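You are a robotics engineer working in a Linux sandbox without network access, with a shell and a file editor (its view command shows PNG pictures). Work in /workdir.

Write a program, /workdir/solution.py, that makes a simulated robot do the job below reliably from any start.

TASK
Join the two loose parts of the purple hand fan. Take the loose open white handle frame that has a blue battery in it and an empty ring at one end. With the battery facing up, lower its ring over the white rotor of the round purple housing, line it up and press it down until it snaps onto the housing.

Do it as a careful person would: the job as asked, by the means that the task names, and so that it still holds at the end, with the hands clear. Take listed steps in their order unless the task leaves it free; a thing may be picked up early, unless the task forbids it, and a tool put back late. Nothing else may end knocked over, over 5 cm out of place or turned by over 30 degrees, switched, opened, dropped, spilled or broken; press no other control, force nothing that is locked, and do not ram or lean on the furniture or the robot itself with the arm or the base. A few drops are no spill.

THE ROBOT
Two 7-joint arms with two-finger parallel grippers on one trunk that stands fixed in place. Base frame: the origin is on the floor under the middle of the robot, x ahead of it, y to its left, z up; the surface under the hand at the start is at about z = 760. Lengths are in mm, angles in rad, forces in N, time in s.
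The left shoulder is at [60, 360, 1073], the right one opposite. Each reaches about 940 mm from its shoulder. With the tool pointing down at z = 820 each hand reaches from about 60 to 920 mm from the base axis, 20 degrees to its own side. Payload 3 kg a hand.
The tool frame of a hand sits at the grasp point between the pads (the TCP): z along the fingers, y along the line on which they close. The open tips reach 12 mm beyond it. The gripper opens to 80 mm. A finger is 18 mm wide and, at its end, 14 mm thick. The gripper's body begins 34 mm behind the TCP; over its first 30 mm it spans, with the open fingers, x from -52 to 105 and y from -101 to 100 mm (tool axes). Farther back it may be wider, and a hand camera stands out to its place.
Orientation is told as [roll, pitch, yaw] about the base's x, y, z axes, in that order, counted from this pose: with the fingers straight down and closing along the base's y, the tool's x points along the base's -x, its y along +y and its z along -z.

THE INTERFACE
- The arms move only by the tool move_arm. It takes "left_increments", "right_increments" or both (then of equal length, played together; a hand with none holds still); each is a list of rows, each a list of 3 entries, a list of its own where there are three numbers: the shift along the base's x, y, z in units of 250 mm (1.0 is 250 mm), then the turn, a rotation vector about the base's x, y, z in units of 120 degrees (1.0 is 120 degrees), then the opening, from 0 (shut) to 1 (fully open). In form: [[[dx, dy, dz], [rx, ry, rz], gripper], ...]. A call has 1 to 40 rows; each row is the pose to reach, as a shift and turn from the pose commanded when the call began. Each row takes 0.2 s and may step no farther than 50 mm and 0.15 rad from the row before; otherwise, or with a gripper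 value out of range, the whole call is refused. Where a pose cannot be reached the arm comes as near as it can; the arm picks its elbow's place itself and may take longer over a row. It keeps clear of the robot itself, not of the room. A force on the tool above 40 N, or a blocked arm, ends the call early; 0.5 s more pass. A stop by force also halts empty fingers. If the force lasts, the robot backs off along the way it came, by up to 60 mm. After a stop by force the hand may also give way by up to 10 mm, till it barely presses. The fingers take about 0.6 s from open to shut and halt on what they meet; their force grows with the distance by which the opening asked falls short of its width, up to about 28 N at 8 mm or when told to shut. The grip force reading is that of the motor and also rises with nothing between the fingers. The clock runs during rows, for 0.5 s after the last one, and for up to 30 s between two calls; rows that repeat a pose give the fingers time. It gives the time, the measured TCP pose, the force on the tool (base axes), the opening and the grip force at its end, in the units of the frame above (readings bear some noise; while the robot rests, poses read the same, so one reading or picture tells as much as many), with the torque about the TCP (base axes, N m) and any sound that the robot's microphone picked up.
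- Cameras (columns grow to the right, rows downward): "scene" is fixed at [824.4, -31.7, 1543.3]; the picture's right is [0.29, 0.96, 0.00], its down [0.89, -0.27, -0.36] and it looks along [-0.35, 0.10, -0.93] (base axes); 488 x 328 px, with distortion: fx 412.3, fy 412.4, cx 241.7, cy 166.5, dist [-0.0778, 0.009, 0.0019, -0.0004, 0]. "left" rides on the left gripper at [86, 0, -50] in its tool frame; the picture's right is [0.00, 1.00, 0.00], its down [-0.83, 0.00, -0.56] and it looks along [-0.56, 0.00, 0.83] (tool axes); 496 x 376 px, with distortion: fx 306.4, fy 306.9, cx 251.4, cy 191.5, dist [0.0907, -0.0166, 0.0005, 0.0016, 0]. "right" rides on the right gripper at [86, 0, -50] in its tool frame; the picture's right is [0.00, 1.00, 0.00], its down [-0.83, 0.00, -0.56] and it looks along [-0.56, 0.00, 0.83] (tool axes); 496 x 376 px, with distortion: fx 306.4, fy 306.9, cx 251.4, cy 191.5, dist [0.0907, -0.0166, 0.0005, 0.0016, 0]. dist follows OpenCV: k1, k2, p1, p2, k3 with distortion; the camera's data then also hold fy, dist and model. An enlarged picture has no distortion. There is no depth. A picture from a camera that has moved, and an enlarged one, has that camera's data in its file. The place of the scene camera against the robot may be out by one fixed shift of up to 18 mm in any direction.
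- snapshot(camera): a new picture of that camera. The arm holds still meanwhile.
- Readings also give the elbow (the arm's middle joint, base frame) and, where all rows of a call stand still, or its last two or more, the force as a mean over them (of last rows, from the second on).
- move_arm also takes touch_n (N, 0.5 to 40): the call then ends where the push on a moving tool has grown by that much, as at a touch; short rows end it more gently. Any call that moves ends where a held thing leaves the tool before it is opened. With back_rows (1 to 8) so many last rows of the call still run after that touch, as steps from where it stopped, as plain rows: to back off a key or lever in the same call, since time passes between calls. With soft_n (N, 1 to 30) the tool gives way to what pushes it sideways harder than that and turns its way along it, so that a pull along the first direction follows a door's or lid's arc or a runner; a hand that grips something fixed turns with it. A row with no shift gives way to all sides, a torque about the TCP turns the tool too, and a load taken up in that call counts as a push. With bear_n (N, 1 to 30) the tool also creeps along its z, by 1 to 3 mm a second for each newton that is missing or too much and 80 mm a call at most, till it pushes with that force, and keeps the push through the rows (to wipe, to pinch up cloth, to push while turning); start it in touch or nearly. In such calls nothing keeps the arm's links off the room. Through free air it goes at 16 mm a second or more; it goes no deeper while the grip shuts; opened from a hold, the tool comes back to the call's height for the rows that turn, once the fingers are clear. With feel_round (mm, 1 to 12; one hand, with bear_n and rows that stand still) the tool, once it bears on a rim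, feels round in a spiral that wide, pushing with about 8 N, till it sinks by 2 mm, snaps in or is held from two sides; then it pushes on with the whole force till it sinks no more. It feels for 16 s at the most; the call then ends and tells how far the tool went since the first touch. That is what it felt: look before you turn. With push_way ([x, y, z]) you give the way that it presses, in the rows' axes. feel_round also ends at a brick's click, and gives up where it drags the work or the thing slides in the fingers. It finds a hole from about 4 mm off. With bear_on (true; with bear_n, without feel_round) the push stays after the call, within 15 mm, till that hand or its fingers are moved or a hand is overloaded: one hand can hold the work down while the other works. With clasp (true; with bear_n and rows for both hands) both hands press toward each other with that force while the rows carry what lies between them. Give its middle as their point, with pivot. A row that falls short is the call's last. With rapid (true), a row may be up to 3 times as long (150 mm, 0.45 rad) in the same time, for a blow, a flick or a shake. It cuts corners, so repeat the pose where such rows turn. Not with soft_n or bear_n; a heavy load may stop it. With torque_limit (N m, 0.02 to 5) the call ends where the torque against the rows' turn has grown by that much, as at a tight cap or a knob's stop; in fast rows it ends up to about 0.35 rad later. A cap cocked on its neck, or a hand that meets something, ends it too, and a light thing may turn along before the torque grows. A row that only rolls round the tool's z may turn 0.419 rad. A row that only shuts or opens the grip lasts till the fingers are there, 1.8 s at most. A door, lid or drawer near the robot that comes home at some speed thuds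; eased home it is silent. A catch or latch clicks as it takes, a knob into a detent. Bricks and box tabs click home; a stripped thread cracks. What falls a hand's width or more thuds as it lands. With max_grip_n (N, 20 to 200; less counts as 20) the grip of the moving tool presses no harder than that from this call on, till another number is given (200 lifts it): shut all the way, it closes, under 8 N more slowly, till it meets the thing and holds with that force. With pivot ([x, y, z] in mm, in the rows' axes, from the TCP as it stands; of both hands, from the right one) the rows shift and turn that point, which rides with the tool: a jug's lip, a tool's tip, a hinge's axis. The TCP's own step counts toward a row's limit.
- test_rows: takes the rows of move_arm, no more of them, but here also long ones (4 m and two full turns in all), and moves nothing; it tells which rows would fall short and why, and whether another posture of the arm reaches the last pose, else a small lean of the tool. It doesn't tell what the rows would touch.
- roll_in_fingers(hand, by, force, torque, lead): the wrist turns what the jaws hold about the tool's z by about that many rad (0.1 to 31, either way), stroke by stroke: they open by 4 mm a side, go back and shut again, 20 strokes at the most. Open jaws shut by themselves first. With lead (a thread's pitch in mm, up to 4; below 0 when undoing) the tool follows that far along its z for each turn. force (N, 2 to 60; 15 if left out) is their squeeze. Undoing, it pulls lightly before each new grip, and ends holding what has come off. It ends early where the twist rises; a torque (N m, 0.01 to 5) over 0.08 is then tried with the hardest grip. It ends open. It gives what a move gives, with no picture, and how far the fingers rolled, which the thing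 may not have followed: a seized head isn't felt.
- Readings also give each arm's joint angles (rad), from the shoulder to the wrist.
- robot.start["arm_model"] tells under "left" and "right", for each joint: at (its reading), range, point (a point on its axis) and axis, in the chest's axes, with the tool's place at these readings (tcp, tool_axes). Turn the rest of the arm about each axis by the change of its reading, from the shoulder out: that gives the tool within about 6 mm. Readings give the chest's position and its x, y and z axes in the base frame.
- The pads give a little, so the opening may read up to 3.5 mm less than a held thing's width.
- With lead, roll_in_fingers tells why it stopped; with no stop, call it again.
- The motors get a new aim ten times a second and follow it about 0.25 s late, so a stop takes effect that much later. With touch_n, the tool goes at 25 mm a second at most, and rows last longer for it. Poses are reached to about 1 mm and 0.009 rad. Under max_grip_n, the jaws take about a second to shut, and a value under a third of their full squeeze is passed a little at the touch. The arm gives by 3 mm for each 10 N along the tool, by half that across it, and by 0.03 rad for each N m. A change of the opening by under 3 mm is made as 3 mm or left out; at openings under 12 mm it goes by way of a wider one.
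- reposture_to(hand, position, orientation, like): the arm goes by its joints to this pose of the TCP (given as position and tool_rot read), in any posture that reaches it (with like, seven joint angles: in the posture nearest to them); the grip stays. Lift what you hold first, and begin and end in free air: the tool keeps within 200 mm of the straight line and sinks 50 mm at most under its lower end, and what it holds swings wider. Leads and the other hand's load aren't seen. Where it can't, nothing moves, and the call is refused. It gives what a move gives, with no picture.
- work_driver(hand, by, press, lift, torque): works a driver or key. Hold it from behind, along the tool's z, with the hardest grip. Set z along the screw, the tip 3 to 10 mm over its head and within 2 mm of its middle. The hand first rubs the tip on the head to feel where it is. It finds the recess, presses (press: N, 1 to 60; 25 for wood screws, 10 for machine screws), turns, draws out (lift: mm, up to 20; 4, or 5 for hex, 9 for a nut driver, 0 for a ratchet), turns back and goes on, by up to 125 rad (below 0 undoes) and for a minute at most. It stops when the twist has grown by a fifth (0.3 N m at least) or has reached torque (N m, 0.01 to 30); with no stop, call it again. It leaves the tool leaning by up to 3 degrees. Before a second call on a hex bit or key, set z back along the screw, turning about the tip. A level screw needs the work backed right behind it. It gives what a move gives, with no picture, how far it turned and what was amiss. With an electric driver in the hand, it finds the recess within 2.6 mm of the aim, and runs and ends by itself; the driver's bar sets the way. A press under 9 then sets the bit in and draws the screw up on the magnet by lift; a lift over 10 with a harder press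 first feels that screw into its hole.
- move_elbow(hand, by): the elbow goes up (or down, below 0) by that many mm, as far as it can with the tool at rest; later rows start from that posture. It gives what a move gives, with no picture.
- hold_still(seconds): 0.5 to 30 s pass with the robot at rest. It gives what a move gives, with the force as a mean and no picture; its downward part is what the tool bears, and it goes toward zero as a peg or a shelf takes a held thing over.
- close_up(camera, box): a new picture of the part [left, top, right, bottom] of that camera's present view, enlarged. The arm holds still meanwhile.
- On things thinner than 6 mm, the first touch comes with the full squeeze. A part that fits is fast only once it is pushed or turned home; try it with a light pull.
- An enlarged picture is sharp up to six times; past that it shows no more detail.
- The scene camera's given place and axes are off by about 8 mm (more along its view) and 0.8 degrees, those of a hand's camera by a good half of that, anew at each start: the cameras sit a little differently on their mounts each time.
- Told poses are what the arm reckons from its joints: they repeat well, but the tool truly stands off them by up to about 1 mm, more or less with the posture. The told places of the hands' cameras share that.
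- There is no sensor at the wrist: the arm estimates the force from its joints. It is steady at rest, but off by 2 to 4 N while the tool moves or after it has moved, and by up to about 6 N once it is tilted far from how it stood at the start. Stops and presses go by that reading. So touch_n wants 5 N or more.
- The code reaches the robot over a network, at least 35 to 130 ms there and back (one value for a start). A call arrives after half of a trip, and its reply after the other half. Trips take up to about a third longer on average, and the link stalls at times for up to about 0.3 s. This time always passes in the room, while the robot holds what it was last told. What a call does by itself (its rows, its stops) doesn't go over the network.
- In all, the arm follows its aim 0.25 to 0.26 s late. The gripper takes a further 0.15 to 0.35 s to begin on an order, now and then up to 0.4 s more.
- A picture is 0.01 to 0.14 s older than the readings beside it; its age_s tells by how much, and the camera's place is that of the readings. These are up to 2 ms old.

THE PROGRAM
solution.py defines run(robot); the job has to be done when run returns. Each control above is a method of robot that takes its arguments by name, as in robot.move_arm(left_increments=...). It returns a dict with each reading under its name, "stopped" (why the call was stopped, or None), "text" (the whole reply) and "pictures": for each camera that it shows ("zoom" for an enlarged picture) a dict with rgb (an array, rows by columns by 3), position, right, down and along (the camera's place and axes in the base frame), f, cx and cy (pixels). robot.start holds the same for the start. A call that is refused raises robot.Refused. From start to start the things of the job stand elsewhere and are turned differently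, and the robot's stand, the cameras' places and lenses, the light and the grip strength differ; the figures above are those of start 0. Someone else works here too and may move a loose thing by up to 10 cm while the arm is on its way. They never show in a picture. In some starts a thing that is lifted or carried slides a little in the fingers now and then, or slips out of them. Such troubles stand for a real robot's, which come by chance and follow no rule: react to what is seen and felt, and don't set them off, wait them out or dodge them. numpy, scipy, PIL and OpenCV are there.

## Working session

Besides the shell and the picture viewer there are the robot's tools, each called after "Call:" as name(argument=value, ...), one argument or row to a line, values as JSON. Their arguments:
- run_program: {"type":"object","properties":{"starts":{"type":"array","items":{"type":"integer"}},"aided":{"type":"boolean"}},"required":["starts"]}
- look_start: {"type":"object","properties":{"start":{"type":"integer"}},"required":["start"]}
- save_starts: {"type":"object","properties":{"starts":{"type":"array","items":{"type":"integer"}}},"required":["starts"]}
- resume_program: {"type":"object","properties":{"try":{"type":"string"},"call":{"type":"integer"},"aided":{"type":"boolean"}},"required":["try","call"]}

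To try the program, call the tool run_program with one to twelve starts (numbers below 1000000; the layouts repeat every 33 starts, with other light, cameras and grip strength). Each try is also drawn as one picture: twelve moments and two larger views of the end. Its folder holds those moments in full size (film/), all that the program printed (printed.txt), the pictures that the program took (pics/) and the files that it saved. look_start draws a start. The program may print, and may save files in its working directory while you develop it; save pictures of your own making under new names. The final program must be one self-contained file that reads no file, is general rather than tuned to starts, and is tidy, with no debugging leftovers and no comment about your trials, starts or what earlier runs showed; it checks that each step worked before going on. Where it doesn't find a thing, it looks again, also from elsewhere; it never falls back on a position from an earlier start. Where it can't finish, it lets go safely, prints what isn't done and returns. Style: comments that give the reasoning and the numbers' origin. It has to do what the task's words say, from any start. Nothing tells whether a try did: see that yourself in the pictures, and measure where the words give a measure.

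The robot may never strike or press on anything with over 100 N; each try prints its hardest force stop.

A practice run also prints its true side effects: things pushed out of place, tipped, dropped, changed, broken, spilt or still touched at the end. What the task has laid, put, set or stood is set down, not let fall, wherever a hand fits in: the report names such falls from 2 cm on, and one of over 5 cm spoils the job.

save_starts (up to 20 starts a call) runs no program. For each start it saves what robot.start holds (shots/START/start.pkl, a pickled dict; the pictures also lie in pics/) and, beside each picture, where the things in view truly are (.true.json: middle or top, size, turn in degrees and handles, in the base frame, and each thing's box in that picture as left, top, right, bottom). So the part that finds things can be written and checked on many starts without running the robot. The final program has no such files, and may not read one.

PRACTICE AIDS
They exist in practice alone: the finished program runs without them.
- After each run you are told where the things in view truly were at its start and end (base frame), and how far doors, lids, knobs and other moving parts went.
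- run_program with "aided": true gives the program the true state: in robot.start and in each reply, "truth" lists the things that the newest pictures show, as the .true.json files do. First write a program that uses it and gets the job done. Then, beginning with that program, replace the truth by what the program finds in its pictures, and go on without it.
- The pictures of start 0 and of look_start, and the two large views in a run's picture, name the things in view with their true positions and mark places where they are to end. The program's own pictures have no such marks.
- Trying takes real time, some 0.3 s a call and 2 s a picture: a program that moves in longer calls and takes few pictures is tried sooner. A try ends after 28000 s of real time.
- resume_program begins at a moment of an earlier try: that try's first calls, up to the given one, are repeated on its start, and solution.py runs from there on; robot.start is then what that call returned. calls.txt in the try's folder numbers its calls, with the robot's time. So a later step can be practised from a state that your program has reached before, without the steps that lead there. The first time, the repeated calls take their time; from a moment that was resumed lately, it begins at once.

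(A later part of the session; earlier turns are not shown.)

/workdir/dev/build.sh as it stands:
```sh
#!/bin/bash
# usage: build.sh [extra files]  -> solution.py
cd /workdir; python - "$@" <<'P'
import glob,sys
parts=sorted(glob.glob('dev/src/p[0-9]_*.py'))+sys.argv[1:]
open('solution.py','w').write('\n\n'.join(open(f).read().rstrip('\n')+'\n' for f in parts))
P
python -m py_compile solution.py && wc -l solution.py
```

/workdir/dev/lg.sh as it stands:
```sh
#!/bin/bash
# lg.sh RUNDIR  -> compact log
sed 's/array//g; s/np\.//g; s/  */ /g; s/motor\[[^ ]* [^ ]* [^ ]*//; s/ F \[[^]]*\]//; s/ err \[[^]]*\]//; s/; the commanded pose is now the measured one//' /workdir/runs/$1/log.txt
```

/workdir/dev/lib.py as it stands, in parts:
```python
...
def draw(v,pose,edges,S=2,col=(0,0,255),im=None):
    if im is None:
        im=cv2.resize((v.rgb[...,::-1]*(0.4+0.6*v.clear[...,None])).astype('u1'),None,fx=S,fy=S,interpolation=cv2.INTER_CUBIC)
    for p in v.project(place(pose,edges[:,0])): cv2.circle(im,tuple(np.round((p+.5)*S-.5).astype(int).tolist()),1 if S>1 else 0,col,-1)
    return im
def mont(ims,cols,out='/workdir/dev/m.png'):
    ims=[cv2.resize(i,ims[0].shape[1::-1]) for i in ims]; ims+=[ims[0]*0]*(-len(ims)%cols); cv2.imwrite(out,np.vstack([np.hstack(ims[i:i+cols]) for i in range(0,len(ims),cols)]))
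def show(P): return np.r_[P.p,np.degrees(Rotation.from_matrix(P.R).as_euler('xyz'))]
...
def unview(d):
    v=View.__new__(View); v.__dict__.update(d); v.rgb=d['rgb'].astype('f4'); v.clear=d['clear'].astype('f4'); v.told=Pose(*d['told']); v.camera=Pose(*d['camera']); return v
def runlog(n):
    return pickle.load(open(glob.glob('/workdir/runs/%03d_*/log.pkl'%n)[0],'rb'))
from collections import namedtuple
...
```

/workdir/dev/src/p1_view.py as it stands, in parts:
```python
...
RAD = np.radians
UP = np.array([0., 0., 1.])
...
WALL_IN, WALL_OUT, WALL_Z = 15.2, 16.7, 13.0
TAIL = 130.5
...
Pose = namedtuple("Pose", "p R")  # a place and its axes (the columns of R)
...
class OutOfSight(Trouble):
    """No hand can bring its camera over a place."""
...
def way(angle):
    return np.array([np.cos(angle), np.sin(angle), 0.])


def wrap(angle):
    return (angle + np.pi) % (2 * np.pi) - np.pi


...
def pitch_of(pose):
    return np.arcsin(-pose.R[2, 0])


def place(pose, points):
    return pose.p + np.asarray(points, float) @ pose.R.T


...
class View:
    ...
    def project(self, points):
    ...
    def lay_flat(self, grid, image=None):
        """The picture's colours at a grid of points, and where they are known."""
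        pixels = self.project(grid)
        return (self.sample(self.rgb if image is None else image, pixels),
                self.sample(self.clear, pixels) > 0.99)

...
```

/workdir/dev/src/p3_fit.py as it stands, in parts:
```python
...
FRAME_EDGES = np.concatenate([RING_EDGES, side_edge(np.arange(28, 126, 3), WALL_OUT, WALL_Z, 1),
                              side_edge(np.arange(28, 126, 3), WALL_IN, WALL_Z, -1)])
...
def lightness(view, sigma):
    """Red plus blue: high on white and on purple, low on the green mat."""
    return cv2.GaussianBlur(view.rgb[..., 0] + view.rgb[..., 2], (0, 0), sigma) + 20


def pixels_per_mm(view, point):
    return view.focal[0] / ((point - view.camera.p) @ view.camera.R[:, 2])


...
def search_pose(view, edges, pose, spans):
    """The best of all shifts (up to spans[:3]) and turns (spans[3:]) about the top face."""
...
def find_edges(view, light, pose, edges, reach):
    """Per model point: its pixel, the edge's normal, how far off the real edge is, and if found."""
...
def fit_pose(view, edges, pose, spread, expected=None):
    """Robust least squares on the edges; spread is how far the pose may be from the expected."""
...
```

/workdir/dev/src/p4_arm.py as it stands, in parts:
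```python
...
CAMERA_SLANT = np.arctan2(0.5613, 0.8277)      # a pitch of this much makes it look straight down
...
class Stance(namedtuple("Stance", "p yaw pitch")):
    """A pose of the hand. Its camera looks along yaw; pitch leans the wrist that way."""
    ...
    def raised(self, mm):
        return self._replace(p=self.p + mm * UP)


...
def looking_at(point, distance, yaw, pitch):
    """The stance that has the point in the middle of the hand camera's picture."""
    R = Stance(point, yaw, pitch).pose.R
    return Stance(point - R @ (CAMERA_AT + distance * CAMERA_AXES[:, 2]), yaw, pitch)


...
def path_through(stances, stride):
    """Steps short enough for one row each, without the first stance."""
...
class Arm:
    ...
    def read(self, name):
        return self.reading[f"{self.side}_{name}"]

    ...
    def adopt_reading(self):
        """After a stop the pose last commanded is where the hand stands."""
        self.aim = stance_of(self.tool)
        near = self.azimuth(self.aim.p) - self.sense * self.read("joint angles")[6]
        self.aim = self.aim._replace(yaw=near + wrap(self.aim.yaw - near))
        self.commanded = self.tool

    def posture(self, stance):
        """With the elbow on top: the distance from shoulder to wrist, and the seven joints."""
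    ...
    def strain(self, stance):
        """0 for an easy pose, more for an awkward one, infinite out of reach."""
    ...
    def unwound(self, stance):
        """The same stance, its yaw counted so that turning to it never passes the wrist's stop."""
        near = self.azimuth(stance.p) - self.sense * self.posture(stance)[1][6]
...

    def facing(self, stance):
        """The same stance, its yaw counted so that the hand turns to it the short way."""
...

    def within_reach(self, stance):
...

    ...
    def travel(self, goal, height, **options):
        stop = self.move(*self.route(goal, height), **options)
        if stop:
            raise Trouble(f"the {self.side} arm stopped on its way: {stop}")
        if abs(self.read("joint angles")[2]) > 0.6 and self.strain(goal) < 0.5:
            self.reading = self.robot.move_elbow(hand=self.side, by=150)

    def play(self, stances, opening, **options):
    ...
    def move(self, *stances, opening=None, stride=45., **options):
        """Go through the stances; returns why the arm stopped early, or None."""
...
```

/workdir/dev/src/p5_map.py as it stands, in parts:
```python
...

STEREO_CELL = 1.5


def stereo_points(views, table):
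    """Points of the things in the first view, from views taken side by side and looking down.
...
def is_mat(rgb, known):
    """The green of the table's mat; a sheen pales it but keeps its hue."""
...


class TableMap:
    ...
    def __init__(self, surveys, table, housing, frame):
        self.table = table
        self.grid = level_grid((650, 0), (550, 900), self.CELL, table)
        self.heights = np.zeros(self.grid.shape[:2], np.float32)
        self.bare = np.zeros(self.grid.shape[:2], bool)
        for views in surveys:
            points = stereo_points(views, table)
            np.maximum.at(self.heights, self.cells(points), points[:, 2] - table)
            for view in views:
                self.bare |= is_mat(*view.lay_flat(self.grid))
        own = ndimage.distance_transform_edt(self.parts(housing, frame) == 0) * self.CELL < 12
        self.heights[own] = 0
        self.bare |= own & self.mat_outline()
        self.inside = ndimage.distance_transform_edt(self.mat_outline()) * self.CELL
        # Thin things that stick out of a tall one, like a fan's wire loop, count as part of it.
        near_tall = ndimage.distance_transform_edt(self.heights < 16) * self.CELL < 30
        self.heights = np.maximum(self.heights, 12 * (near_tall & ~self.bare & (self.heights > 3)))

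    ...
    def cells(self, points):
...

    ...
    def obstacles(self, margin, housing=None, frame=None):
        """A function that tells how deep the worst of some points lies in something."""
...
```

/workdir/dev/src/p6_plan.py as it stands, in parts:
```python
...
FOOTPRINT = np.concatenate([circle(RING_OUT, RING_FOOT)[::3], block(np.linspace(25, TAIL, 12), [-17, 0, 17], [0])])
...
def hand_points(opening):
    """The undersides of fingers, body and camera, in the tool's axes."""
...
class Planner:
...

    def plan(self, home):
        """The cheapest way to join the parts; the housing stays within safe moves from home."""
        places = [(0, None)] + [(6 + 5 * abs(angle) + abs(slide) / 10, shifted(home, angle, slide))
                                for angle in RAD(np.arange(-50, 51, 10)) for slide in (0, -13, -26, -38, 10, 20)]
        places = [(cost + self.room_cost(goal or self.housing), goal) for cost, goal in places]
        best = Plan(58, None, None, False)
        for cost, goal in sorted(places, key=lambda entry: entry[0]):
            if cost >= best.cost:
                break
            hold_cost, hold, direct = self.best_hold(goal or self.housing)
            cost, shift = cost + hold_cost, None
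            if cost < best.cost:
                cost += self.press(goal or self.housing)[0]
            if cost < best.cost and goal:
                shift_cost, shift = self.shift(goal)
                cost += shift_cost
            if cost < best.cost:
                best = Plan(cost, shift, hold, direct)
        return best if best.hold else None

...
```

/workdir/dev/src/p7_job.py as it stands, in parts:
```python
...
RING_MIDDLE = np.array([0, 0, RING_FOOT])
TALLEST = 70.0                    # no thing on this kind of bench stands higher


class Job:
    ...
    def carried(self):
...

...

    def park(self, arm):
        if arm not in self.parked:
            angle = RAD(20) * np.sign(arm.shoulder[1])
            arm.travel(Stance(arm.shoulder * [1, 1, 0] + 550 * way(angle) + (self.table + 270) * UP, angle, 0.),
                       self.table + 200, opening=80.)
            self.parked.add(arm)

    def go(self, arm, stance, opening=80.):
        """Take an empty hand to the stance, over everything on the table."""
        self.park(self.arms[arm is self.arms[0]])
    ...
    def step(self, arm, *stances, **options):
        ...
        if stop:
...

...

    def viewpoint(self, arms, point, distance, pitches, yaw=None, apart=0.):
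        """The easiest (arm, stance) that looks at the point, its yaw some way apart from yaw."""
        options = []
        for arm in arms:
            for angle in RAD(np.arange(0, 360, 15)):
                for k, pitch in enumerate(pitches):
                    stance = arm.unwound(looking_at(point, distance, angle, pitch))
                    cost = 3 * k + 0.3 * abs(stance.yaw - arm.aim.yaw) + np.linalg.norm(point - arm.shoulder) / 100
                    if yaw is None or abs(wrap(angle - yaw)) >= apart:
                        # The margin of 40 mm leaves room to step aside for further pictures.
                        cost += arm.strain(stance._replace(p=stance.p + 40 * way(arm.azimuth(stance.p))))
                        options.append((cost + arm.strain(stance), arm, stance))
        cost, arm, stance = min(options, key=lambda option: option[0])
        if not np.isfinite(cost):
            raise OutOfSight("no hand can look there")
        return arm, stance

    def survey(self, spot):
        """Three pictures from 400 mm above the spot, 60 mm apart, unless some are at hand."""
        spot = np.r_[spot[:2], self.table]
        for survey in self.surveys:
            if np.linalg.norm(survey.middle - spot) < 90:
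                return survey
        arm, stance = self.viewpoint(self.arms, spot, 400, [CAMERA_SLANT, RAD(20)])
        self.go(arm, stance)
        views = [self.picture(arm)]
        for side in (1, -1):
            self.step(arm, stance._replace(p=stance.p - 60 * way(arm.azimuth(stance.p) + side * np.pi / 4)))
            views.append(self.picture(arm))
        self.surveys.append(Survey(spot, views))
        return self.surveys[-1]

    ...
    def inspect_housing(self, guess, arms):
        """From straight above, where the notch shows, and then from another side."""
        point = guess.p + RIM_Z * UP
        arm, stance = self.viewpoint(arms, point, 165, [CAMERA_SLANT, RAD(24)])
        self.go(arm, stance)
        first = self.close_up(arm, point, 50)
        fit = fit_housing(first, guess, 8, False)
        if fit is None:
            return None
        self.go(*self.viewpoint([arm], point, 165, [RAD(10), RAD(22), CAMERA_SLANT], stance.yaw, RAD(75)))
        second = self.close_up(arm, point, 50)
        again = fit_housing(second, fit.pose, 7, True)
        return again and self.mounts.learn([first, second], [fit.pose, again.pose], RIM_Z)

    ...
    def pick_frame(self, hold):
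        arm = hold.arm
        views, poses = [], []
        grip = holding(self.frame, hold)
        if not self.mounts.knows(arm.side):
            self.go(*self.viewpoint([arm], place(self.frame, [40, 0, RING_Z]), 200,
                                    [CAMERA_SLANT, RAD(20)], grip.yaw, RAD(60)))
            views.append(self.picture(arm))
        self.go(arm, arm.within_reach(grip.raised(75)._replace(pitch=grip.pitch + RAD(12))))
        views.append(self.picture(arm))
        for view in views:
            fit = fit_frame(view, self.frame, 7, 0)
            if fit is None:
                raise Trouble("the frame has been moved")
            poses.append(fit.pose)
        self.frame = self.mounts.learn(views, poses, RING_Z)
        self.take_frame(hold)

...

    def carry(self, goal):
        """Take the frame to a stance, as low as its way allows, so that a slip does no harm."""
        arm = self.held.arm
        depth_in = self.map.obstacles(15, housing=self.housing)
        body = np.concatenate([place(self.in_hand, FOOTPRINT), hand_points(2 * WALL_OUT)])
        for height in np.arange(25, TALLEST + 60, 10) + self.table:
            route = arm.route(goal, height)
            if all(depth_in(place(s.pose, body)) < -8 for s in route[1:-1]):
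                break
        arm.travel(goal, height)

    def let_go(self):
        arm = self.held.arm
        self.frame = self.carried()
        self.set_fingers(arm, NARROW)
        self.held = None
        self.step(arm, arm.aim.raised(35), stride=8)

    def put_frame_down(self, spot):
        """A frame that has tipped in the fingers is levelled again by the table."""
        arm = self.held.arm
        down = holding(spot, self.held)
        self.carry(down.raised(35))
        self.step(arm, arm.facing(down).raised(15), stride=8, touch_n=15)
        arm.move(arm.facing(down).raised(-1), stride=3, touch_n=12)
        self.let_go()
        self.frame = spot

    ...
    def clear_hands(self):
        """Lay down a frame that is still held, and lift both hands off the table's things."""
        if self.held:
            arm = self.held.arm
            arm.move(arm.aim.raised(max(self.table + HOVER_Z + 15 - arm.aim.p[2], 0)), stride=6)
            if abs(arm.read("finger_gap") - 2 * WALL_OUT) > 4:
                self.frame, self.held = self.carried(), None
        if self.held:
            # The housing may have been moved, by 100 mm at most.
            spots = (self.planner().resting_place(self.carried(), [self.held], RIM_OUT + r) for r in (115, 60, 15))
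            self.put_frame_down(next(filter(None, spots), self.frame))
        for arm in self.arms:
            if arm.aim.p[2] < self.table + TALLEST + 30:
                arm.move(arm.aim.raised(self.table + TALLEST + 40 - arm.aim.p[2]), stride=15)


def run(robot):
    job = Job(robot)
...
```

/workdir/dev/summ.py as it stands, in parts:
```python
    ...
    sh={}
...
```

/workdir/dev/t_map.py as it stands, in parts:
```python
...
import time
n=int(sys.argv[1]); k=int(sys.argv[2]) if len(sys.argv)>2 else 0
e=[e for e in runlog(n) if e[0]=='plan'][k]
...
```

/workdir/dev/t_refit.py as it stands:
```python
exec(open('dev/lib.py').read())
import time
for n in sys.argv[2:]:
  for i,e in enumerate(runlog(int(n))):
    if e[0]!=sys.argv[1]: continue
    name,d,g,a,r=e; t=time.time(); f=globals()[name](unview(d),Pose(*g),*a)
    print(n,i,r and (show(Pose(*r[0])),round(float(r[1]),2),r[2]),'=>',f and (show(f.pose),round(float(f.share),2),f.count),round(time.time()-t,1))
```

```bash
cd /workdir; python - <<'E'
s=open('dev/src/p5_map.py').read()
s=s.replace('''        for views in surveys:
            points = stereo_points(views, table)
            np.maximum.at(self.heights, self.cells(points), points[:, 2] - table)
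            for view in views:
                self.bare |= is_mat(*view.lay_flat(self.grid))
''','''        measured = np.zeros_like(self.bare)
        for views in surveys:
            points = stereo_points(views, table)
            np.maximum.at(self.heights, self.cells(points), points[:, 2] - table)
            flats = [view.lay_flat(self.grid) for view in views]
            self.bare |= np.any([is_mat(*flat) for flat in flats], 0)
            measured |= ndimage.binary_erosion(np.all([known for _, known in flats], 0), iterations=8)
''')
s=s.replace('''        # Thin things that stick out''','''        self.heights[ndimage.binary_opening(~measured & ~self.bare & (self.inside > 8), iterations=2)] = TALLEST
        # Thin things that stick out''')
s=s.replace('''STEREO_CELL = 1.5
''','''STEREO_CELL = 1.5
TALLEST = 70.0                    # a whole fan, the tallest thing near the parts
''')
open('dev/src/p5_map.py','w').write(s)

s=open('dev/src/p6_plan.py').read()
s=s.replace('''    def plan(self, home):
        """The cheapest way to join the parts; the housing stays within safe moves from home."""
        places = [(0, None)] + [(6 + 5 * abs(angle)''','''    def plan(self, home):
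        """The cheapest way to join the parts; the housing stays within safe moves from home."""
        moved = np.linalg.norm(self.housing.p - home.p) > 5     # then only real need moves it again
        places = [(0, None)] + [(6 + 24 * moved + 5 * abs(angle)''')
open('dev/src/p6_plan.py','w').write(s)

s=open('dev/src/p7_job.py').read()
s=s.replace('''TALLEST = 70.0                    # no thing on this kind of bench stands higher
''','')
a=s.index('    def viewpoint'); b=s.index('    def survey')
s=s[:a]+'''    def viewpoint(self, arms, point, distance, pitches, other_yaw=None):
        """The easiest (arm, stance) that looks at the point; if it can, well apart from other_yaw."""
        options = []
        for arm in arms:
            for angle in RAD(np.arange(0, 360, 15)):
                for k, pitch in enumerate(pitches):
                    stance = arm.unwound(looking_at(point, distance, angle, pitch))
                    cost = 3 * k + 0.3 * abs(stance.yaw - arm.aim.yaw) + np.linalg.norm(point - arm.shoulder) / 100
                    if other_yaw is not None:
                        cost += 15 * max(RAD(75) - abs(wrap(angle - other_yaw)), 0)
                    options.append((cost + 2 * arm.strain(stance), arm, stance))
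        cost, arm, stance = min(options, key=lambda option: option[0])
        if not np.isfinite(cost):
            raise OutOfSight("no hand can look there")
        return arm, stance

'''+s[b:]
s=s.replace("[RAD(10), RAD(22), CAMERA_SLANT], stance.yaw, RAD(75)))","[RAD(10), RAD(22), CAMERA_SLANT], stance.yaw))")
s=s.replace("""                                    [CAMERA_SLANT, RAD(20)], grip.yaw, RAD(60)))""","""                                    [CAMERA_SLANT, RAD(20), RAD(5)], grip.yaw))""")
a=s.index('    def carry'); b=s.index('    def let_go')
s=s[:a]+'''    def carry(self, goal):
        """Take the frame to a stance, as low as its way allows, so that a slip does no harm."""
        arm = self.held.arm
        goal = arm.unwound(goal)
        depth_in = self.map.obstacles(8, housing=self.housing)
        body = np.concatenate([place(self.in_hand, FOOTPRINT), hand_points(2 * WALL_OUT)])
        ends = [s._replace(p=np.r_[s.p[:2], self.table]) for s in (arm.aim, goal)]
        route = [ends[0]] + [arm.within_reach(s) for s in path_through(ends, 16)]
        points = np.array([place(s.pose, body) for s in route])
        # 7 mm over what the map shows, and over things too flat for it to show.
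        lifts = 7 + np.maximum(depth_in(points), self.table + 7 - points[..., 2].min(1))
        route = [s.raised(mm) for s, mm in zip(route, ndimage.maximum_filter1d(lifts, 3))]
        self.step(arm, *route, goal, stride=18)

'''+s[b:]
s=s.replace('''        self.carry(down.raised(35))
        self.step(arm, arm.facing(down).raised(15), stride=8, touch_n=15)
''','''        self.carry(down.raised(14 + max(TAIL - self.held.at, 0) * abs(np.sin(pitch_of(self.carried())))))
''')
a=s.index('    def park'); b=s.index('    def go')
s=s[:a]+'''    def park(self, arm):
        if arm not in self.parked:
            angle = RAD(20) * np.sign(arm.shoulder[1])
            rest = Stance(arm.shoulder * [1, 1, 0] + 550 * way(angle) + (self.table + 270) * UP, angle, 0.)
            if arm.move(*arm.route(rest, self.table + 200), opening=80.) or arm.is_twisted():
                arm.reposture(rest)
            self.parked.add(arm)

'''+s[b:]
s=s.replace('''                arm.move(arm.aim.raised(self.table + TALLEST + 40 - arm.aim.p[2]), stride=15)
''','''                arm.move(arm.aim.raised(self.table + TALLEST + 40 - arm.aim.p[2]), stride=15)
            if arm.is_twisted():
                self.park(arm)
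''')
open('dev/src/p7_job.py','w').write(s)

s=open('dev/src/p4_arm.py').read()
s=s.replace('''        if abs(self.read("joint angles")[2]) > 0.6 and self.strain(goal) < 0.5:
            self.reading = self.robot.move_elbow(hand=self.side, by=150)
''','''        if self.is_twisted() and self.strain(goal) < 0.5:
            self.reading = self.robot.move_elbow(hand=self.side, by=150)

    def is_twisted(self):
        """Whether the elbow has swung aside, where the posture above no longer holds."""
        return abs(self.read("joint angles")[2]) > 0.7

    def reposture(self, stance):
        self.reading = self.robot.reposture_to(
            hand=self.side, position=list(stance.p), orientation=[0., stance.pitch, wrap(stance.yaw)],
            like=[float(angle) for angle in self.posture(stance)[1]])
        self.adopt_reading()
''')
open('dev/src/p4_arm.py','w').write(s)
E
python dev/mont.py dev/m.png 2 1.5 runs/021_start6/pics/044_right.png runs/021_start6/pics/050_zoom.png; dev/build.sh dev/x_debug.py
```

```text
1424 solution.py
```

View /workdir/dev/m.png

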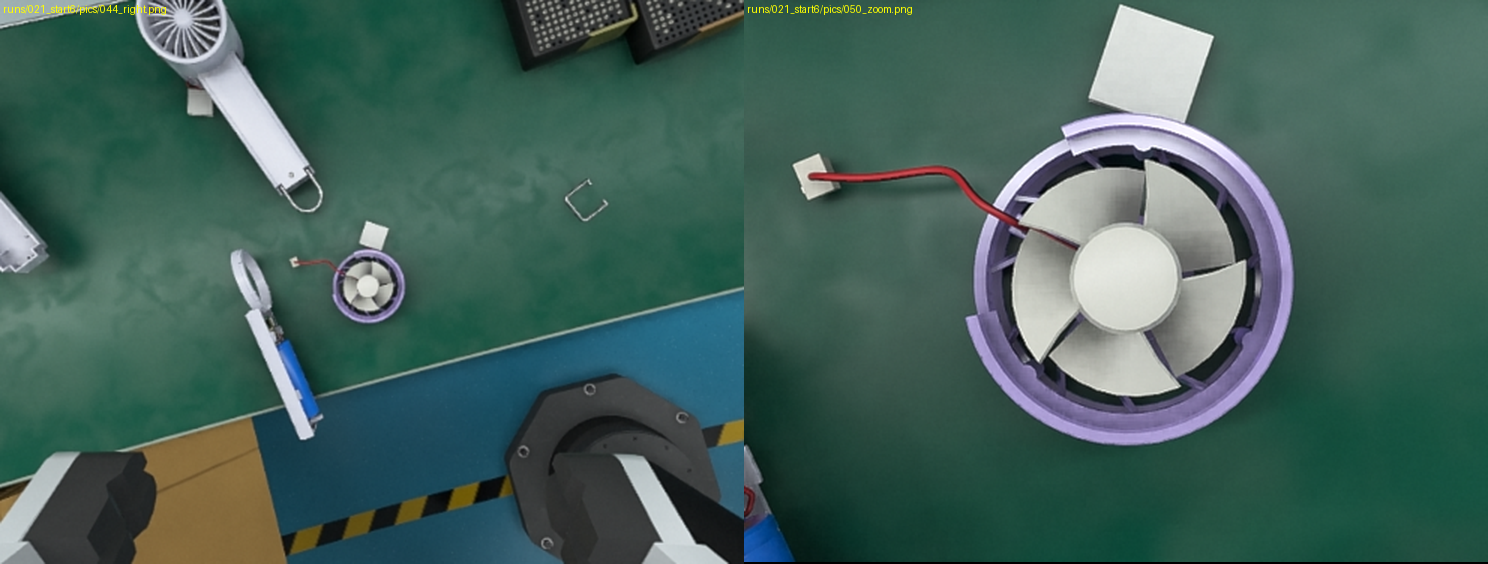

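Call:
run_program(
  starts=[0,1,3,4,5,6],
  aided=true,
)

```text
start 0: the program ran to its end; ended at 128 s after 60 calls; force stops 0; side effects: none; picture: runs/022_start0/film.png
truly, at the start (base frame, mm): motor housing middle [682.0, -66.0, 773.0], turned 59.0 degrees; square hanging loop middle [593.0, -262.0, 761.0], turned 159.0 degrees; fan rotor middle [682.0, -66.0, 793.0], turned to 0.0 degrees (shut 0.0, open 360.0); cooling plate middle [682.0, -111.0, 762.0], turned -7.0 degrees; screw tray middle [709.0, -396.0, 773.0], turned -131.0 degrees; motor lead middle [721.0, -80.0, 775.0]; screw tray middle [634.0, -443.0, 773.0], turned -129.0 degrees; round hanging loop middle [800.0, -147.0, 769.0], turned -115.0 degrees; motor plug middle [743.0, -74.0, 763.0], turned 47.0 degrees; fan button middle [755.0, -44.0, 768.0], slid to -0.0 (shut 0.0, open 1.0); handle frame middle [879.0, -185.0, 781.0], turned -115.0 degrees; rear shell middle [879.0, -185.0, 793.0], turned -115.0 degrees; handle frame middle [757.0, -22.0, 771.0], turned -135.0 degrees; battery cell middle [733.0, 3.0, 772.0], turned -135.0 degrees; fan rotor middle [924.0, -206.0, 796.0], turned to -0.0 degrees (shut 0.0, open 360.0); hand fan middle [927.0, -207.0, 776.0], turned -115.0 degrees
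truly, at the end (base frame, mm): motor housing middle [677.0, -67.0, 776.0], turned 80.0 degrees; fan rotor middle [679.0, -68.0, 796.0], turned to 0.3 degrees (shut 0.0, open 360.0); fan button middle [718.0, -58.0, 780.0], slid to -0.0 (shut 0.0, open 1.0); motor lead middle [715.0, -73.0, 770.0]; handle frame middle [728.0, -78.0, 781.0], turned 78.0 degrees; motor plug middle [739.0, -69.0, 764.0], turned 31.0 degrees; battery cell middle [762.0, -85.0, 777.0], turned 78.0 degrees; cooling plate middle [682.0, -109.0, 762.0], turned -7.0 degrees; round hanging loop middle [800.0, -147.0, 769.0], turned -115.0 degrees; handle frame middle [879.0, -185.0, 781.0], turned -115.0 degrees; rear shell middle [879.0, -185.0, 793.0], turned -115.0 degrees; driver bit middle [504.0, -595.0, 778.0], turned to 0.0 degrees (shut 0.0, open 360.0); small screw middle [521.0, -524.0, 761.0], turned -149.0 degrees; small screw middle [521.0, -517.0, 761.0], turned 141.0 degrees; small screw middle [526.0, -507.0, 761.0], turned -124.0 degrees; square hanging loop middle [593.0, -262.0, 761.0], turned 159.0 degrees
truly, parts that move: fan rotor turns from 0 (shut) to 360 (open) degrees: 0 at the start, 0 to 0 on the way, 0 at the end; fan button slides from 0 (shut) to 1 (open) mm: -0 at the start, -0 to -0 on the way, -0 at the end; fan rotor turns from 0 (shut) to 360 (open) degrees: -0 at the start, -0 to -0 on the way, -0 at the end; fan rotor turns from 0 (shut) to 360 (open) degrees: 0 at the start, 0 to 0.3 on the way, 0.3 at the end; long carton flap turns from 0 (shut) to 180 (open) degrees: 215.6 at the start, 215.6 to 215.6 on the way, 215.6 at the end; outer carton flap turns from 0 (shut) to 180 (open) degrees: 213.6 at the start, 213.6 to 213.6 on the way, 213.6 at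 the end; driver bit turns from 0 (shut) to 360 (open) degrees: 0 at the start, 0 to 0 on the way, 0 at the end
The frame is snapped onto the housing.

start 1: the program ran to its end; ended at 150 s after 70 calls; force stops 0; side effects: none; picture: runs/022_start1/film.png
truly, at the start (base frame, mm): motor housing middle [829.0, -251.0, 773.0], turned 176.0 degrees; small screw middle [514.0, -414.0, 761.0], turned 16.0 degrees; small screw middle [521.0, -438.0, 761.0], turned 36.0 degrees; small screw middle [529.0, -442.0, 761.0], turned -109.0 degrees; small screw middle [525.0, -444.0, 761.0], turned -123.0 degrees; small screw middle [536.0, -452.0, 761.0], turned 28.0 degrees; small screw middle [530.0, -451.0, 761.0], turned 71.0 degrees; small screw middle [552.0, -456.0, 761.0], turned -94.0 degrees; small screw middle [544.0, -457.0, 761.0], turned -67.0 degrees; small screw middle [523.0, -453.0, 761.0], turned 50.0 degrees; small screw middle [537.0, -458.0, 761.0], turned 142.0 degrees; small screw middle [518.0, -451.0, 761.0], turned -118.0 degrees; small screw middle [527.0, -458.0, 761.0], turned -23.0 degrees; small screw middle [505.0, -445.0, 761.0], turned -159.0 degrees; small screw middle [538.0, -464.0, 761.0], turned -6.0 degrees; small screw middle [554.0, -468.0, 761.0], turned 91.0 degrees
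truly, at the end (base frame, mm): motor housing middle [825.0, -266.0, 776.0], turned -165.0 degrees; fan rotor middle [825.0, -263.0, 796.0], turned to -0.5 degrees (shut 0.0, open 360.0); fan button middle [799.0, -233.0, 780.0], slid to -0.0 (shut 0.0, open 1.0); handle frame middle [813.0, -215.0, 781.0], turned -166.0 degrees; motor lead middle [814.0, -229.0, 770.0]; battery cell middle [804.0, -181.0, 777.0], turned -166.0 degrees; motor plug middle [800.0, -209.0, 764.0], turned 149.0 degrees; cooling plate lead middle [849.0, -246.0, 767.0]; cooling plate middle [858.0, -239.0, 762.0], turned 119.0 degrees; handle screw middle [849.0, -119.0, 782.0], turned -115.0 degrees; small screw middle [734.0, -309.0, 780.0], turned -134.0 degrees; small screw middle [738.0, -313.0, 780.0], turned -77.0 degrees; small screw middle [731.0, -306.0, 780.0], turned -110.0 degrees; small screw middle [742.0, -316.0, 780.0], turned -70.0 degrees; small screw middle [746.0, -319.0, 780.0], turned -60.0 degrees; handle screw middle [727.0, -303.0, 779.0], turned -135.0 degrees
truly, parts that move: fan rotor turns from 0 (shut) to 360 (open) degrees: 0 at the start, 0 to 0 on the way, 0 at the end; fan rotor turns from 0 (shut) to 360 (open) degrees: -0 at the start, -0 to -0 on the way, -0 at the end; long carton flap turns from 0 (shut) to 180 (open) degrees: 215.6 at the start, 215.6 to 215.6 on the way, 215.6 at the end; fan button slides from 0 (shut) to 1 (open) mm: -0 at the start, -0 to -0 on the way, -0 at the end; fan rotor turns from 0 (shut) to 360 (open) degrees: 0 at the start, 0 to 0 on the way, 0 at the end; fan rotor turns from 0 (shut) to 360 (open) degrees: -0 at the start, -0 to -0 on the way, -0 at the end; driver bit turns from 0 (shut) to 360 (open) degrees: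 0 at the start, 0 to 0 on the way, 0 at the end; fan rotor turns from 0 (shut) to 360 (open) degrees: -0 at the start, -0.5 to 0.1 on the way, -0.5 at the end
The frame is snapped onto the housing.

start 3: the program ran to its end; ended at 217 s after 126 calls; force stops 0; side effects: none; picture: runs/022_start3/film.png
truly, at the start (base frame, mm): motor housing middle [780.0, -91.0, 773.0], turned 135.0 degrees; square hanging loop middle [664.0, -262.0, 761.0], turned 159.0 degrees; small screw middle [550.0, -450.0, 761.0], turned 16.0 degrees; small screw middle [557.0, -473.0, 761.0], turned 36.0 degrees; small screw middle [541.0, -480.0, 761.0], turned -159.0 degrees; small screw middle [565.0, -477.0, 761.0], turned -109.0 degrees; small screw middle [560.0, -479.0, 761.0], turned -123.0 degrees; small screw middle [553.0, -486.0, 761.0], turned -118.0 degrees; small screw middle [566.0, -487.0, 761.0], turned 71.0 degrees; small screw middle [559.0, -488.0, 761.0], turned 50.0 degrees; small screw middle [571.0, -487.0, 761.0], turned 28.0 degrees; small screw middle [540.0, -494.0, 761.0], turned 36.0 degrees; small screw middle [562.0, -494.0, 761.0], turned -23.0 degrees; small screw middle [573.0, -494.0, 761.0], turned 142.0 degrees; small screw middle [553.0, -497.0, 761.0], turned 115.0 degrees; small screw middle [579.0, -493.0, 761.0], turned -67.0 degrees
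truly, at the end (base frame, mm): motor housing middle [780.0, -91.0, 773.0], turned 135.0 degrees; driver lever middle [484.0, -550.0, 802.0], turned to -0.0 degrees (shut 0.0, open 7.0); driver bit middle [574.0, -595.0, 778.0], turned to 0.0 degrees (shut 0.0, open 360.0); small screw middle [567.0, -507.0, 761.0], turned -166.0 degrees; small screw middle [559.0, -507.0, 761.0], turned 126.0 degrees; small screw middle [581.0, -504.0, 761.0], turned 81.0 degrees; electric screwdriver middle [475.0, -546.0, 778.0], turned -116.0 degrees; small screw middle [574.0, -499.0, 761.0], turned -6.0 degrees; small screw middle [561.0, -501.0, 761.0], turned -26.0 degrees; small screw middle [550.0, -507.0, 761.0], turned -162.0 degrees; small screw middle [563.0, -498.0, 761.0], turned 150.0 degrees; small screw middle [562.0, -494.0, 761.0], turned -23.0 degrees; small screw middle [553.0, -497.0, 761.0], turned 115.0 degrees; small screw middle [571.0, -487.0, 761.0], turned 28.0 degrees; small screw middle [559.0, -488.0, 761.0], turned 50.0 degrees; small screw middle [540.0, -494.0, 761.0], turned 36.0 degrees
truly, parts that move: fan rotor turns from 0 (shut) to 360 (open) degrees: 0 at the start, 0 to 0 on the way, -0 at the end; fan rotor turns from 0 (shut) to 360 (open) degrees: -0 at the start, -0 to -0 on the way, -0 at the end; fan button slides from 0 (shut) to 1 (open) mm: -0 at the start, -0 to -0 on the way, -0 at the end; fan rotor turns from 0 (shut) to 360 (open) degrees: 0 at the start, 0 to 0 on the way, -0 at the end; long carton flap turns from 0 (shut) to 180 (open) degrees: 215.6 at the start, 215.6 to 215.6 on the way, 215.6 at the end; outer carton flap turns from 0 (shut) to 180 (open) degrees: 213.6 at the start, 213.6 to 213.6 on the way, 213.6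 at the end; driver lever turns from 0 (shut) to 7 (open) degrees: -0 at the start, -0 to -0 on the way, -0 at the end; driver bit turns from 0 (shut) to 360 (open) degrees: 0 at the start, 0 to 0 on the way, 0 at the end
Looking again: the frame has been moved.
Looking again: the frame does not lie on the housing.
Not done: the purple housing was not found.

start 4: the program ran to its end; ended at 454 s after 199 calls; force stops 0; side effects: none; picture: runs/022_start4/film.png
truly, at the start (base frame, mm): motor housing middle [735.0, -70.0, 773.0], turned -91.0 degrees; square hanging loop middle [629.0, -226.0, 761.0], turned 159.0 degrees; small screw middle [515.0, -414.0, 761.0], turned 16.0 degrees; screw tray middle [670.0, -408.0, 773.0], turned -129.0 degrees; small screw middle [521.0, -438.0, 761.0], turned 36.0 degrees; small screw middle [529.0, -442.0, 761.0], turned -109.0 degrees; small screw middle [525.0, -444.0, 761.0], turned -123.0 degrees; small screw middle [536.0, -452.0, 761.0], turned 28.0 degrees; small screw middle [530.0, -451.0, 761.0], turned 71.0 degrees; small screw middle [505.0, -445.0, 761.0], turned -159.0 degrees; small screw middle [523.0, -453.0, 761.0], turned 50.0 degrees; small screw middle [552.0, -456.0, 761.0], turned -94.0 degrees; small screw middle [518.0, -451.0, 761.0], turned -118.0 degrees; small screw middle [544.0, -457.0, 761.0], turned -67.0 degrees; small screw middle [537.0, -458.0, 761.0], turned 142.0 degrees; small screw middle [527.0, -458.0, 761.0], turned -23.0 degrees
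truly, at the end (base frame, mm): motor housing middle [742.0, -63.0, 773.0], turned -71.0 degrees; driver bit middle [539.0, -559.0, 778.0], turned to 0.0 degrees (shut 0.0, open 360.0); small screw middle [556.0, -489.0, 761.0], turned -149.0 degrees; small screw middle [556.0, -482.0, 761.0], turned 141.0 degrees; small screw middle [562.0, -472.0, 761.0], turned -124.0 degrees; small screw middle [554.0, -468.0, 761.0], turned 91.0 degrees; small screw middle [545.0, -469.0, 761.0], turned 81.0 degrees; small screw middle [538.0, -464.0, 761.0], turned -6.0 degrees; small screw middle [552.0, -456.0, 761.0], turned -94.0 degrees; small screw middle [544.0, -457.0, 761.0], turned -67.0 degrees; electric screwdriver middle [440.0, -510.0, 778.0], turned -116.0 degrees; screw tray middle [670.0, -408.0, 773.0], turned -129.0 degrees; air speed tester middle [492.0, -786.0, 778.0], turned -135.0 degrees; vane wheel middle [560.0, -800.0, 783.0], turned to 0.0 degrees (shut 0.0, open 360.0); screw tray middle [745.0, -360.0, 773.0], turned -131.0 degrees; rear shell middle [734.0, 622.0, 663.0], turned 135.0 degrees
truly, parts that move: fan rotor turns from 0 (shut) to 360 (open) degrees: 0 at the start, 0 to 0 on the way, 0 at the end; fan button slides from 0 (shut) to 1 (open) mm: -0 at the start, -0 to -0 on the way, -0 at the end; fan rotor turns from 0 (shut) to 360 (open) degrees: -0 at the start, -0 to -0 on the way, -0 at the end; long carton flap turns from 0 (shut) to 180 (open) degrees: 215.6 at the start, 215.6 to 215.6 on the way, 215.6 at the end; fan rotor turns from 0 (shut) to 360 (open) degrees: 0 at the start, 0 to 0 on the way, -0 at the end; fan rotor turns from 0 (shut) to 360 (open) degrees: -0 at the start, -0 to -0 on the way, -0 at the end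; fan rotor turns from 0 (shut) to 360 (open) degrees: -0 at the start, -0 to -0 on the way, -0 at the end; outer carton flap turns from 0 (shut) to 180 (open) degrees: 213.6 at the start, 213.6 to 213.6 on the way, 213.6 at the end
Looking again: the frame has been moved.
Looking again: the frame has been moved.
Looking again: the frame has been moved.
Looking again: the frame has been moved.
Looking again: the frame has been moved.
Looking again: the frame has been moved.
Looking again: the frame has been moved.

start 5: the program ran to its end; ended at 26 s after 18 calls; force stops 0; side effects: none; picture: runs/022_start5/film.png
truly, at the start (base frame, mm): motor housing middle [690.0, -170.0, 773.0], turned 32.0 degrees; square hanging loop middle [664.0, -262.0, 761.0], turned 159.0 degrees; small screw middle [550.0, -450.0, 761.0], turned 16.0 degrees; fan rotor middle [690.0, -170.0, 793.0], turned to 0.0 degrees (shut 0.0, open 360.0); cooling plate middle [669.0, -210.0, 762.0], turned -34.0 degrees; small screw middle [557.0, -473.0, 761.0], turned 36.0 degrees; small screw middle [565.0, -477.0, 761.0], turned -109.0 degrees; small screw middle [560.0, -479.0, 761.0], turned -123.0 degrees; small screw middle [541.0, -480.0, 761.0], turned -159.0 degrees; small screw middle [566.0, -487.0, 761.0], turned 71.0 degrees; small screw middle [571.0, -487.0, 761.0], turned 28.0 degrees; motor lead middle [718.0, -200.0, 775.0]; screw tray middle [705.0, -443.0, 773.0], turned -129.0 degrees; small screw middle [559.0, -488.0, 761.0], turned 50.0 degrees; small screw middle [553.0, -486.0, 761.0], turned -118.0 degrees; small screw middle [588.0, -492.0, 761.0], turned -94.0 degrees
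truly, at the end (base frame, mm): motor housing middle [690.0, -170.0, 773.0], turned 32.0 degrees; battery cell middle [803.0, 3.0, 772.0], turned -135.0 degrees; handle frame middle [828.0, -22.0, 771.0], turned -135.0 degrees; fan rotor middle [690.0, -170.0, 793.0], turned to 0.0 degrees (shut 0.0, open 360.0); motor lead middle [718.0, -200.0, 775.0]; round hanging loop middle [871.0, -147.0, 769.0], turned -115.0 degrees; cooling plate lead middle [674.0, -198.0, 765.0]; motor plug middle [740.0, -204.0, 763.0], turned 20.0 degrees; cooling plate middle [669.0, -210.0, 762.0], turned -34.0 degrees; rear shell middle [769.0, 587.0, 663.0], turned 135.0 degrees; handle frame middle [950.0, -185.0, 781.0], turned -115.0 degrees; rear shell middle [950.0, -185.0, 793.0], turned -115.0 degrees; square hanging loop middle [664.0, -262.0, 761.0], turned 159.0 degrees; fan rotor middle [995.0, -206.0, 796.0], turned to -0.0 degrees (shut 0.0, open 360.0); cooling plate middle [984.0, -170.0, 762.0], turned -153.0 degrees; rear shell middle [843.0, 516.0, 663.0], turned 135.0 degrees
truly, parts that move: fan rotor turns from 0 (shut) to 360 (open) degrees: 0 at the start, 0 to 0 on the way, 0 at the end; fan rotor turns from 0 (shut) to 360 (open) degrees: 0 at the start, 0 to 0 on the way, 0 at the end; fan button slides from 0 (shut) to 1 (open) mm: -0 at the start, -0 to -0 on the way, -0 at the end; fan rotor turns from 0 (shut) to 360 (open) degrees: -0 at the start, -0 to -0 on the way, -0 at the end
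Not done: the frame cannot be brought into reach of the hand that has to set it.

start 6: the program ran to its end; ended at 97 s after 49 calls; force stops 0; side effects: none; picture: runs/022_start6/film.png
truly, at the start (base frame, mm): motor housing middle [723.0, -104.0, 773.0], turned 73.0 degrees; square hanging loop middle [593.0, -262.0, 761.0], turned 159.0 degrees; battery cell middle [733.0, 3.0, 772.0], turned -135.0 degrees; handle frame middle [757.0, -22.0, 771.0], turned -135.0 degrees; fan rotor middle [723.0, -104.0, 793.0], turned to 0.0 degrees (shut 0.0, open 360.0); fan button middle [755.0, -44.0, 768.0], slid to -0.0 (shut 0.0, open 1.0); cooling plate middle [734.0, -148.0, 762.0], turned 7.0 degrees; screw tray middle [634.0, -443.0, 773.0], turned -129.0 degrees; screw tray middle [709.0, -396.0, 773.0], turned -131.0 degrees; motor lead middle [764.0, -108.0, 775.0]; round hanging loop middle [800.0, -147.0, 769.0], turned -115.0 degrees; motor plug middle [784.0, -96.0, 763.0], turned 61.0 degrees; long carton flap middle [664.0, 336.0, 648.0], turned to 215.6 degrees (shut 0.0, open 180.0); outer carton flap middle [672.0, 333.0, 622.0], turned to 213.6 degrees (shut 0.0, open 180.0)
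truly, at the end (base frame, mm): motor housing middle [716.0, -108.0, 776.0], turned 94.0 degrees; fan rotor middle [718.0, -108.0, 796.0], turned to 0.2 degrees (shut 0.0, open 360.0); handle screw middle [813.0, -154.0, 782.0], turned -115.0 degrees; fan button middle [753.0, -88.0, 780.0], slid to -0.0 (shut 0.0, open 1.0); handle frame middle [768.0, -104.0, 781.0], turned 94.0 degrees; motor lead middle [754.0, -104.0, 770.0]; round hanging loop middle [800.0, -147.0, 769.0], turned -115.0 degrees; cooling plate middle [732.0, -145.0, 763.0], turned 13.0 degrees; battery cell middle [803.0, -102.0, 777.0], turned 94.0 degrees; motor plug middle [776.0, -92.0, 764.0], turned 52.0 degrees; handle frame middle [879.0, -185.0, 781.0], turned -115.0 degrees; rear shell middle [879.0, -185.0, 793.0], turned -115.0 degrees; cooling plate middle [913.0, -170.0, 762.0], turned -153.0 degrees; hand fan middle [927.0, -207.0, 776.0], turned -115.0 degrees; square hanging loop middle [593.0, -262.0, 761.0], turned 159.0 degrees; rear shell middle [1021.0, -21.0, 784.0], turned 69.0 degrees
truly, parts that move: fan rotor turns from 0 (shut) to 360 (open) degrees: 0 at the start, 0 to 0.2 on the way, 0.2 at the end; fan button slides from 0 (shut) to 1 (open) mm: -0 at the start, -0 to -0 on the way, -0 at the end; long carton flap turns from 0 (shut) to 180 (open) degrees: 215.6 at the start, 215.6 to 215.6 on the way, 215.6 at the end; outer carton flap turns from 0 (shut) to 180 (open) degrees: 213.6 at the start, 213.6 to 213.6 on the way, 213.6 at the end; fan rotor turns from 0 (shut) to 360 (open) degrees: 0 at the start, 0 to 0 on the way, 0 at the end; fan rotor turns from 0 (shut) to 360 (open) degrees: -0 at the start, -0 to -0 on the way, -0 at the end; fan rotor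 turns from 0 (shut) to 360 (open) degrees: -0 at the start, -0 to -0 on the way, -0 at the end; fan rotor turns from 0 (shut) to 360 (open) degrees: -0 at the start, -0 to 0.1 on the way, 0.1 at the end
The frame is snapped onto the housing.
```

```bash
cd /workdir; python dev/summ.py 22 22 | cut -c1-250; dev/lg.sh 022_start3 | sed -n '/^seat_ring/,/^clear_hands/p' | sed 's/q3.*q7 [-0-9.]*//' | cut -c1-170;  python dev/t_fits.py 22 >/dev/null; sed -i "s#'/workdir/runs/%03d_\*/log.pkl'%n#('/workdir/runs/%03d_*/log.pkl'%n if isinstance(n,int) else '/workdir/runs/%03d_start%s/log.pkl'%(int(n.split('.')[0]),n.split('.')[1]))#" dev/lib.py; sed -i 's/n=int(sys.argv\[1\])/n=sys.argv[1]/' dev/t_fits.py dev/t_map.py; sed -i 's/runlog(int(n))/runlog(n)/' dev/t_refit.py; python dev/t_fits.py 22.3 | grep frame | cut -c1-110; python dev/t_fits.py 22.4 | grep frame | head -4 | cut -c1-110
```

```text
022_start0 |LiSHIFTiipSugPc (7.7, 'right', 0, True, ('left', ([-9.57, -1.75, 0.]), 20, 0)) room 72 {'housing': 0.85, 'frame': 0.51, 'held_frame': 0.78} end t 127.6 cpu 15
022_start1 |LiSHIFTiRELAYpdgpSugPc (21.0, 'right', 0, False, ('right', ([ -5.6 , -13.72, 0.]), 20, 0)) room 72 {'housing': 0.86, 'frame': 0.56, 'held_frame': 0.81} end t 150.2 cpu 20
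022_start3 |LiRELAYpdgpc|LipSugPc|Lii (17.1, 'right', -13, False, None) room 0 {'housing': -1, 'frame': -1, 'held_frame': 0.74} end t 216.7 cpu 34
022_start4 |LiSHIFTipc|Lipc|Lipc|Lipc|Lipc|Lipc|Lipc (10.8, 'left', 7, True, ('right', ([7.47, 6.23, 0.]), 20, 0)) room 72 {'housing': 0.89, 'frame': -1} end t 454.1 cpu 76
022_start5 |LiRELAY (12.0, 'right', 0, False, None) room 0 {'housing': 0.96} end t 26.0 cpu 21
022_start6 |LiSHIFTipSugPc (7.7, 'right', 0, True, ('right', ([-8.89, -3.95, 0.]), 20, 0)) room 72 {'housing': 0.8, 'frame': 0.66, 'held_frame': 0.76} end t 96.9 cpu 12
seat_ring t 118.6 cpu 25
line_up t 118.6 cpu 25
 fit_held_frame guess [779.73 -90.35 813.96 -0.06 -0. 44.78] -> (([778.74, -89.6 , 814.14, -0.06, 0.02, 44.78]), 0.86, 144)
 fit_housing guess [780.01 -91.03 759.23 0. 0. 44.78] -> (([779.85, -89.84, 758.73, -0. , -0. , 44.67]), 0.89, 62)
 move r 3 [820.36 -51.54 825.09] [ 44.67 -13.02] gap 33.1  ('ring-h', ([-0.97, -0.68, 49.27, -0.06, 0.02, 0.11]))  handl[817.0, -56.0, 820.0]/135.0/0
 move r 6 [820.65 -50.46 803.83] [ 44.56 -13.03] gap 33.1  ('ring-h', ([ 0.73, 0.25, 28.07, -0.06, 0.02, -0.41]))  handl[817.0, -54.0, 798.0]/134.0/0
 move r 3 [820.04 -50.88 798.77] [ 44.97 -13.05] gap 33.1  ('ring-h', ([-0.06, 0.38, 23.17, -0.11, 0.02, 0.1 ]))  handl[816.0, -54.0, 793.0]/135.0/0
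 move r 2 [820.42 -51.19 795.61] [ 44.87 -13.06] gap 33.1  ('ring-h', ([ 0.58, -0.25, 19.97, -0.11, 0.02, 0.1 ]))  handl[817.0, -54.0, 790.0]/135.0/0
 move r 6 [819.9 -51.5 788.15] [ 44.78 -13.08] gap 33.1  ('ring-h', ([-0.26, -0.24, 14.3 , -0.11, 0.24, 0.15]))  handl[817.0, -55.0, 785.0]/135.0/0
 fit_held_frame guess [779.83 -90.19 773.56 -0.11 0.24 44.83] -> (([779.97, -90.26, 773.74, -0.12, 0.17, 44.83]), 0.74, 142)
let_go t 125.5 cpu 26
 move r 5 [819.9 -51.5 788.15] [ 44.78 -13.08] gap 46.1  ('ring-h', ([-0.14, -0.03, 12.48, -0.12, 0.17, 0.15]))  handl[817.0, -54.0, 781.0]/135.0/8
 move r 6 [819.9 -51.5 823.15] [ 44.78 -13.08] gap 46.1   handl[817.0, -54.0, 781.0]/135.0/8
press_ring t 129.9 cpu 26
 move r 20 [765.08 -43.82 871.26] [135. 34.14] gap 79.9   handl[817.0, -54.0, 781.0]/135.0/8
 fit_frame guess [780.01 -89.68 776.86 0. 7. 44.67] -> None
clear_hands t 134.6 cpu 27
3 fit_frame (array([865.95, -55.9 , 758.13,   0.  ,  -0.01, 135.07]), 0.51, 312)
4 fit_frame (array([868.18, -57.62, 758.66,   0.  ,  -0.02, 135.09]), 0.62, 312)
6 fit_frame None
10 fit_frame (array([ 760.16, -216.4 ,  759.46,    0.  ,   -0.01,  135.66]), 0.59, 296)
11 fit_held_frame (array([778.74, -89.6 , 814.14,  -0.06,   0.02,  44.78]), 0.86, 144)
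13 fit_held_frame (array([779.97, -90.26, 773.74,  -0.12,   0.17,  44.83]), 0.74, 142)
14 fit_frame None
7 fit_frame (array([827.84, -22.47, 754.91,   0.  ,  -0.01, 135.2 ]), 0.53, 312)
8 fit_frame None
12 fit_frame (array([827.76, -22.69, 754.77,   0.  ,  -0.01, 135.21]), 0.51, 312)
13 fit_frame None
```

```bash
cd /workdir; cat > dev/t1.py <<'E'
exec(open('dev/lib.py').read())
ims=[]
for n,i in (('22.3',3),('22.3',6),('22.3',14),('22.4',7),('22.4',8),('22.3',10)):
  name,d,g,a,r=runlog(n)[i]; v=unview(d); guess=Pose(*g)
  shift,tilt=a[:2]; edges=a[2] if len(a)>2 else FRAME_EDGES
  pose = search_pose(v, edges, guess, (shift + 2, shift + 2, shift, 0, tilt, RAD(3)))
  fit = fit_pose(v, edges, pose, (shift, shift, shift, 0.003 + tilt / 2, 0.003 + tilt, 0.05), guess)
  print(show(guess),show(pose),show(fit.pose),fit[1:])
  S=3
  im=cv2.resize(d['rgb'][...,::-1],None,fx=S,fy=S,interpolation=cv2.INTER_CUBIC)
  sc=pixels_per_mm(v,fit.pose.p)
  px,nr,off,found=find_edges(v,lightness(v,max(.6,.15*sc)),fit.pose,edges,max(.4*sc,1))
  ok=found&(abs(off)<max(.25*sc,.5))
  draw(v,fit.pose,edges[ok],S,(0,0,255),im); draw(v,fit.pose,edges[~ok],S,(0,255,255),im)
  c=(v.project(place(fit.pose,[35,0,10]))*S).astype(int); im=cv2.copyMakeBorder(im,400,400,400,400,0)
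  ims.append(im[c[1]+400-300:c[1]+400+300,c[0]+400-260:c[0]+400+260])
mont(ims,3)
E
python dev/t1.py
```

```text
[862.   -58.   759.13   0.     0.   136.  ] [865.5  -55.82 759.13   0.     0.   135.  ] [865.95 -55.9  758.13   0.    -0.01 135.07] (np.float64(0.5064102564102564), 312)
[ 762.   -218.    759.13    0.      0.    136.  ] [ 760.56 -216.61  759.13    0.      0.    136.  ] [ 760.08 -216.13  758.61   -0.     -0.02  135.65] (np.float64(0.477124183006536), 306)
[780.01 -89.68 776.86   0.     7.    44.67] [779.65 -91.44 780.09   0.    10.    44.67] [779.96 -90.8  775.32   0.34   5.36  44.62] (np.float64(0.46153846153846156), 312)
[832.03 -21.27 758.23   0.     0.   136.  ] [827.1  -22.06 756.48   0.     0.   135.  ] [827.84 -22.47 754.91   0.    -0.01 135.2 ] (np.float64(0.5288461538461539), 312)
[832.03 -21.27 758.23   0.     0.   136.  ] [828.49 -20.62 756.48   0.     0.   135.  ] [828.22 -20.23 755.91   0.    -0.01 135.19] (np.float64(0.46794871794871795), 312)
[ 760.03 -215.27  759.23    0.      0.    136.  ] [ 760.75 -215.96  759.23    0.      0.    136.  ] [ 760.16 -216.4   759.46    0.     -0.01  135.66] (np.float64(0.5945945945945946), 296)
```

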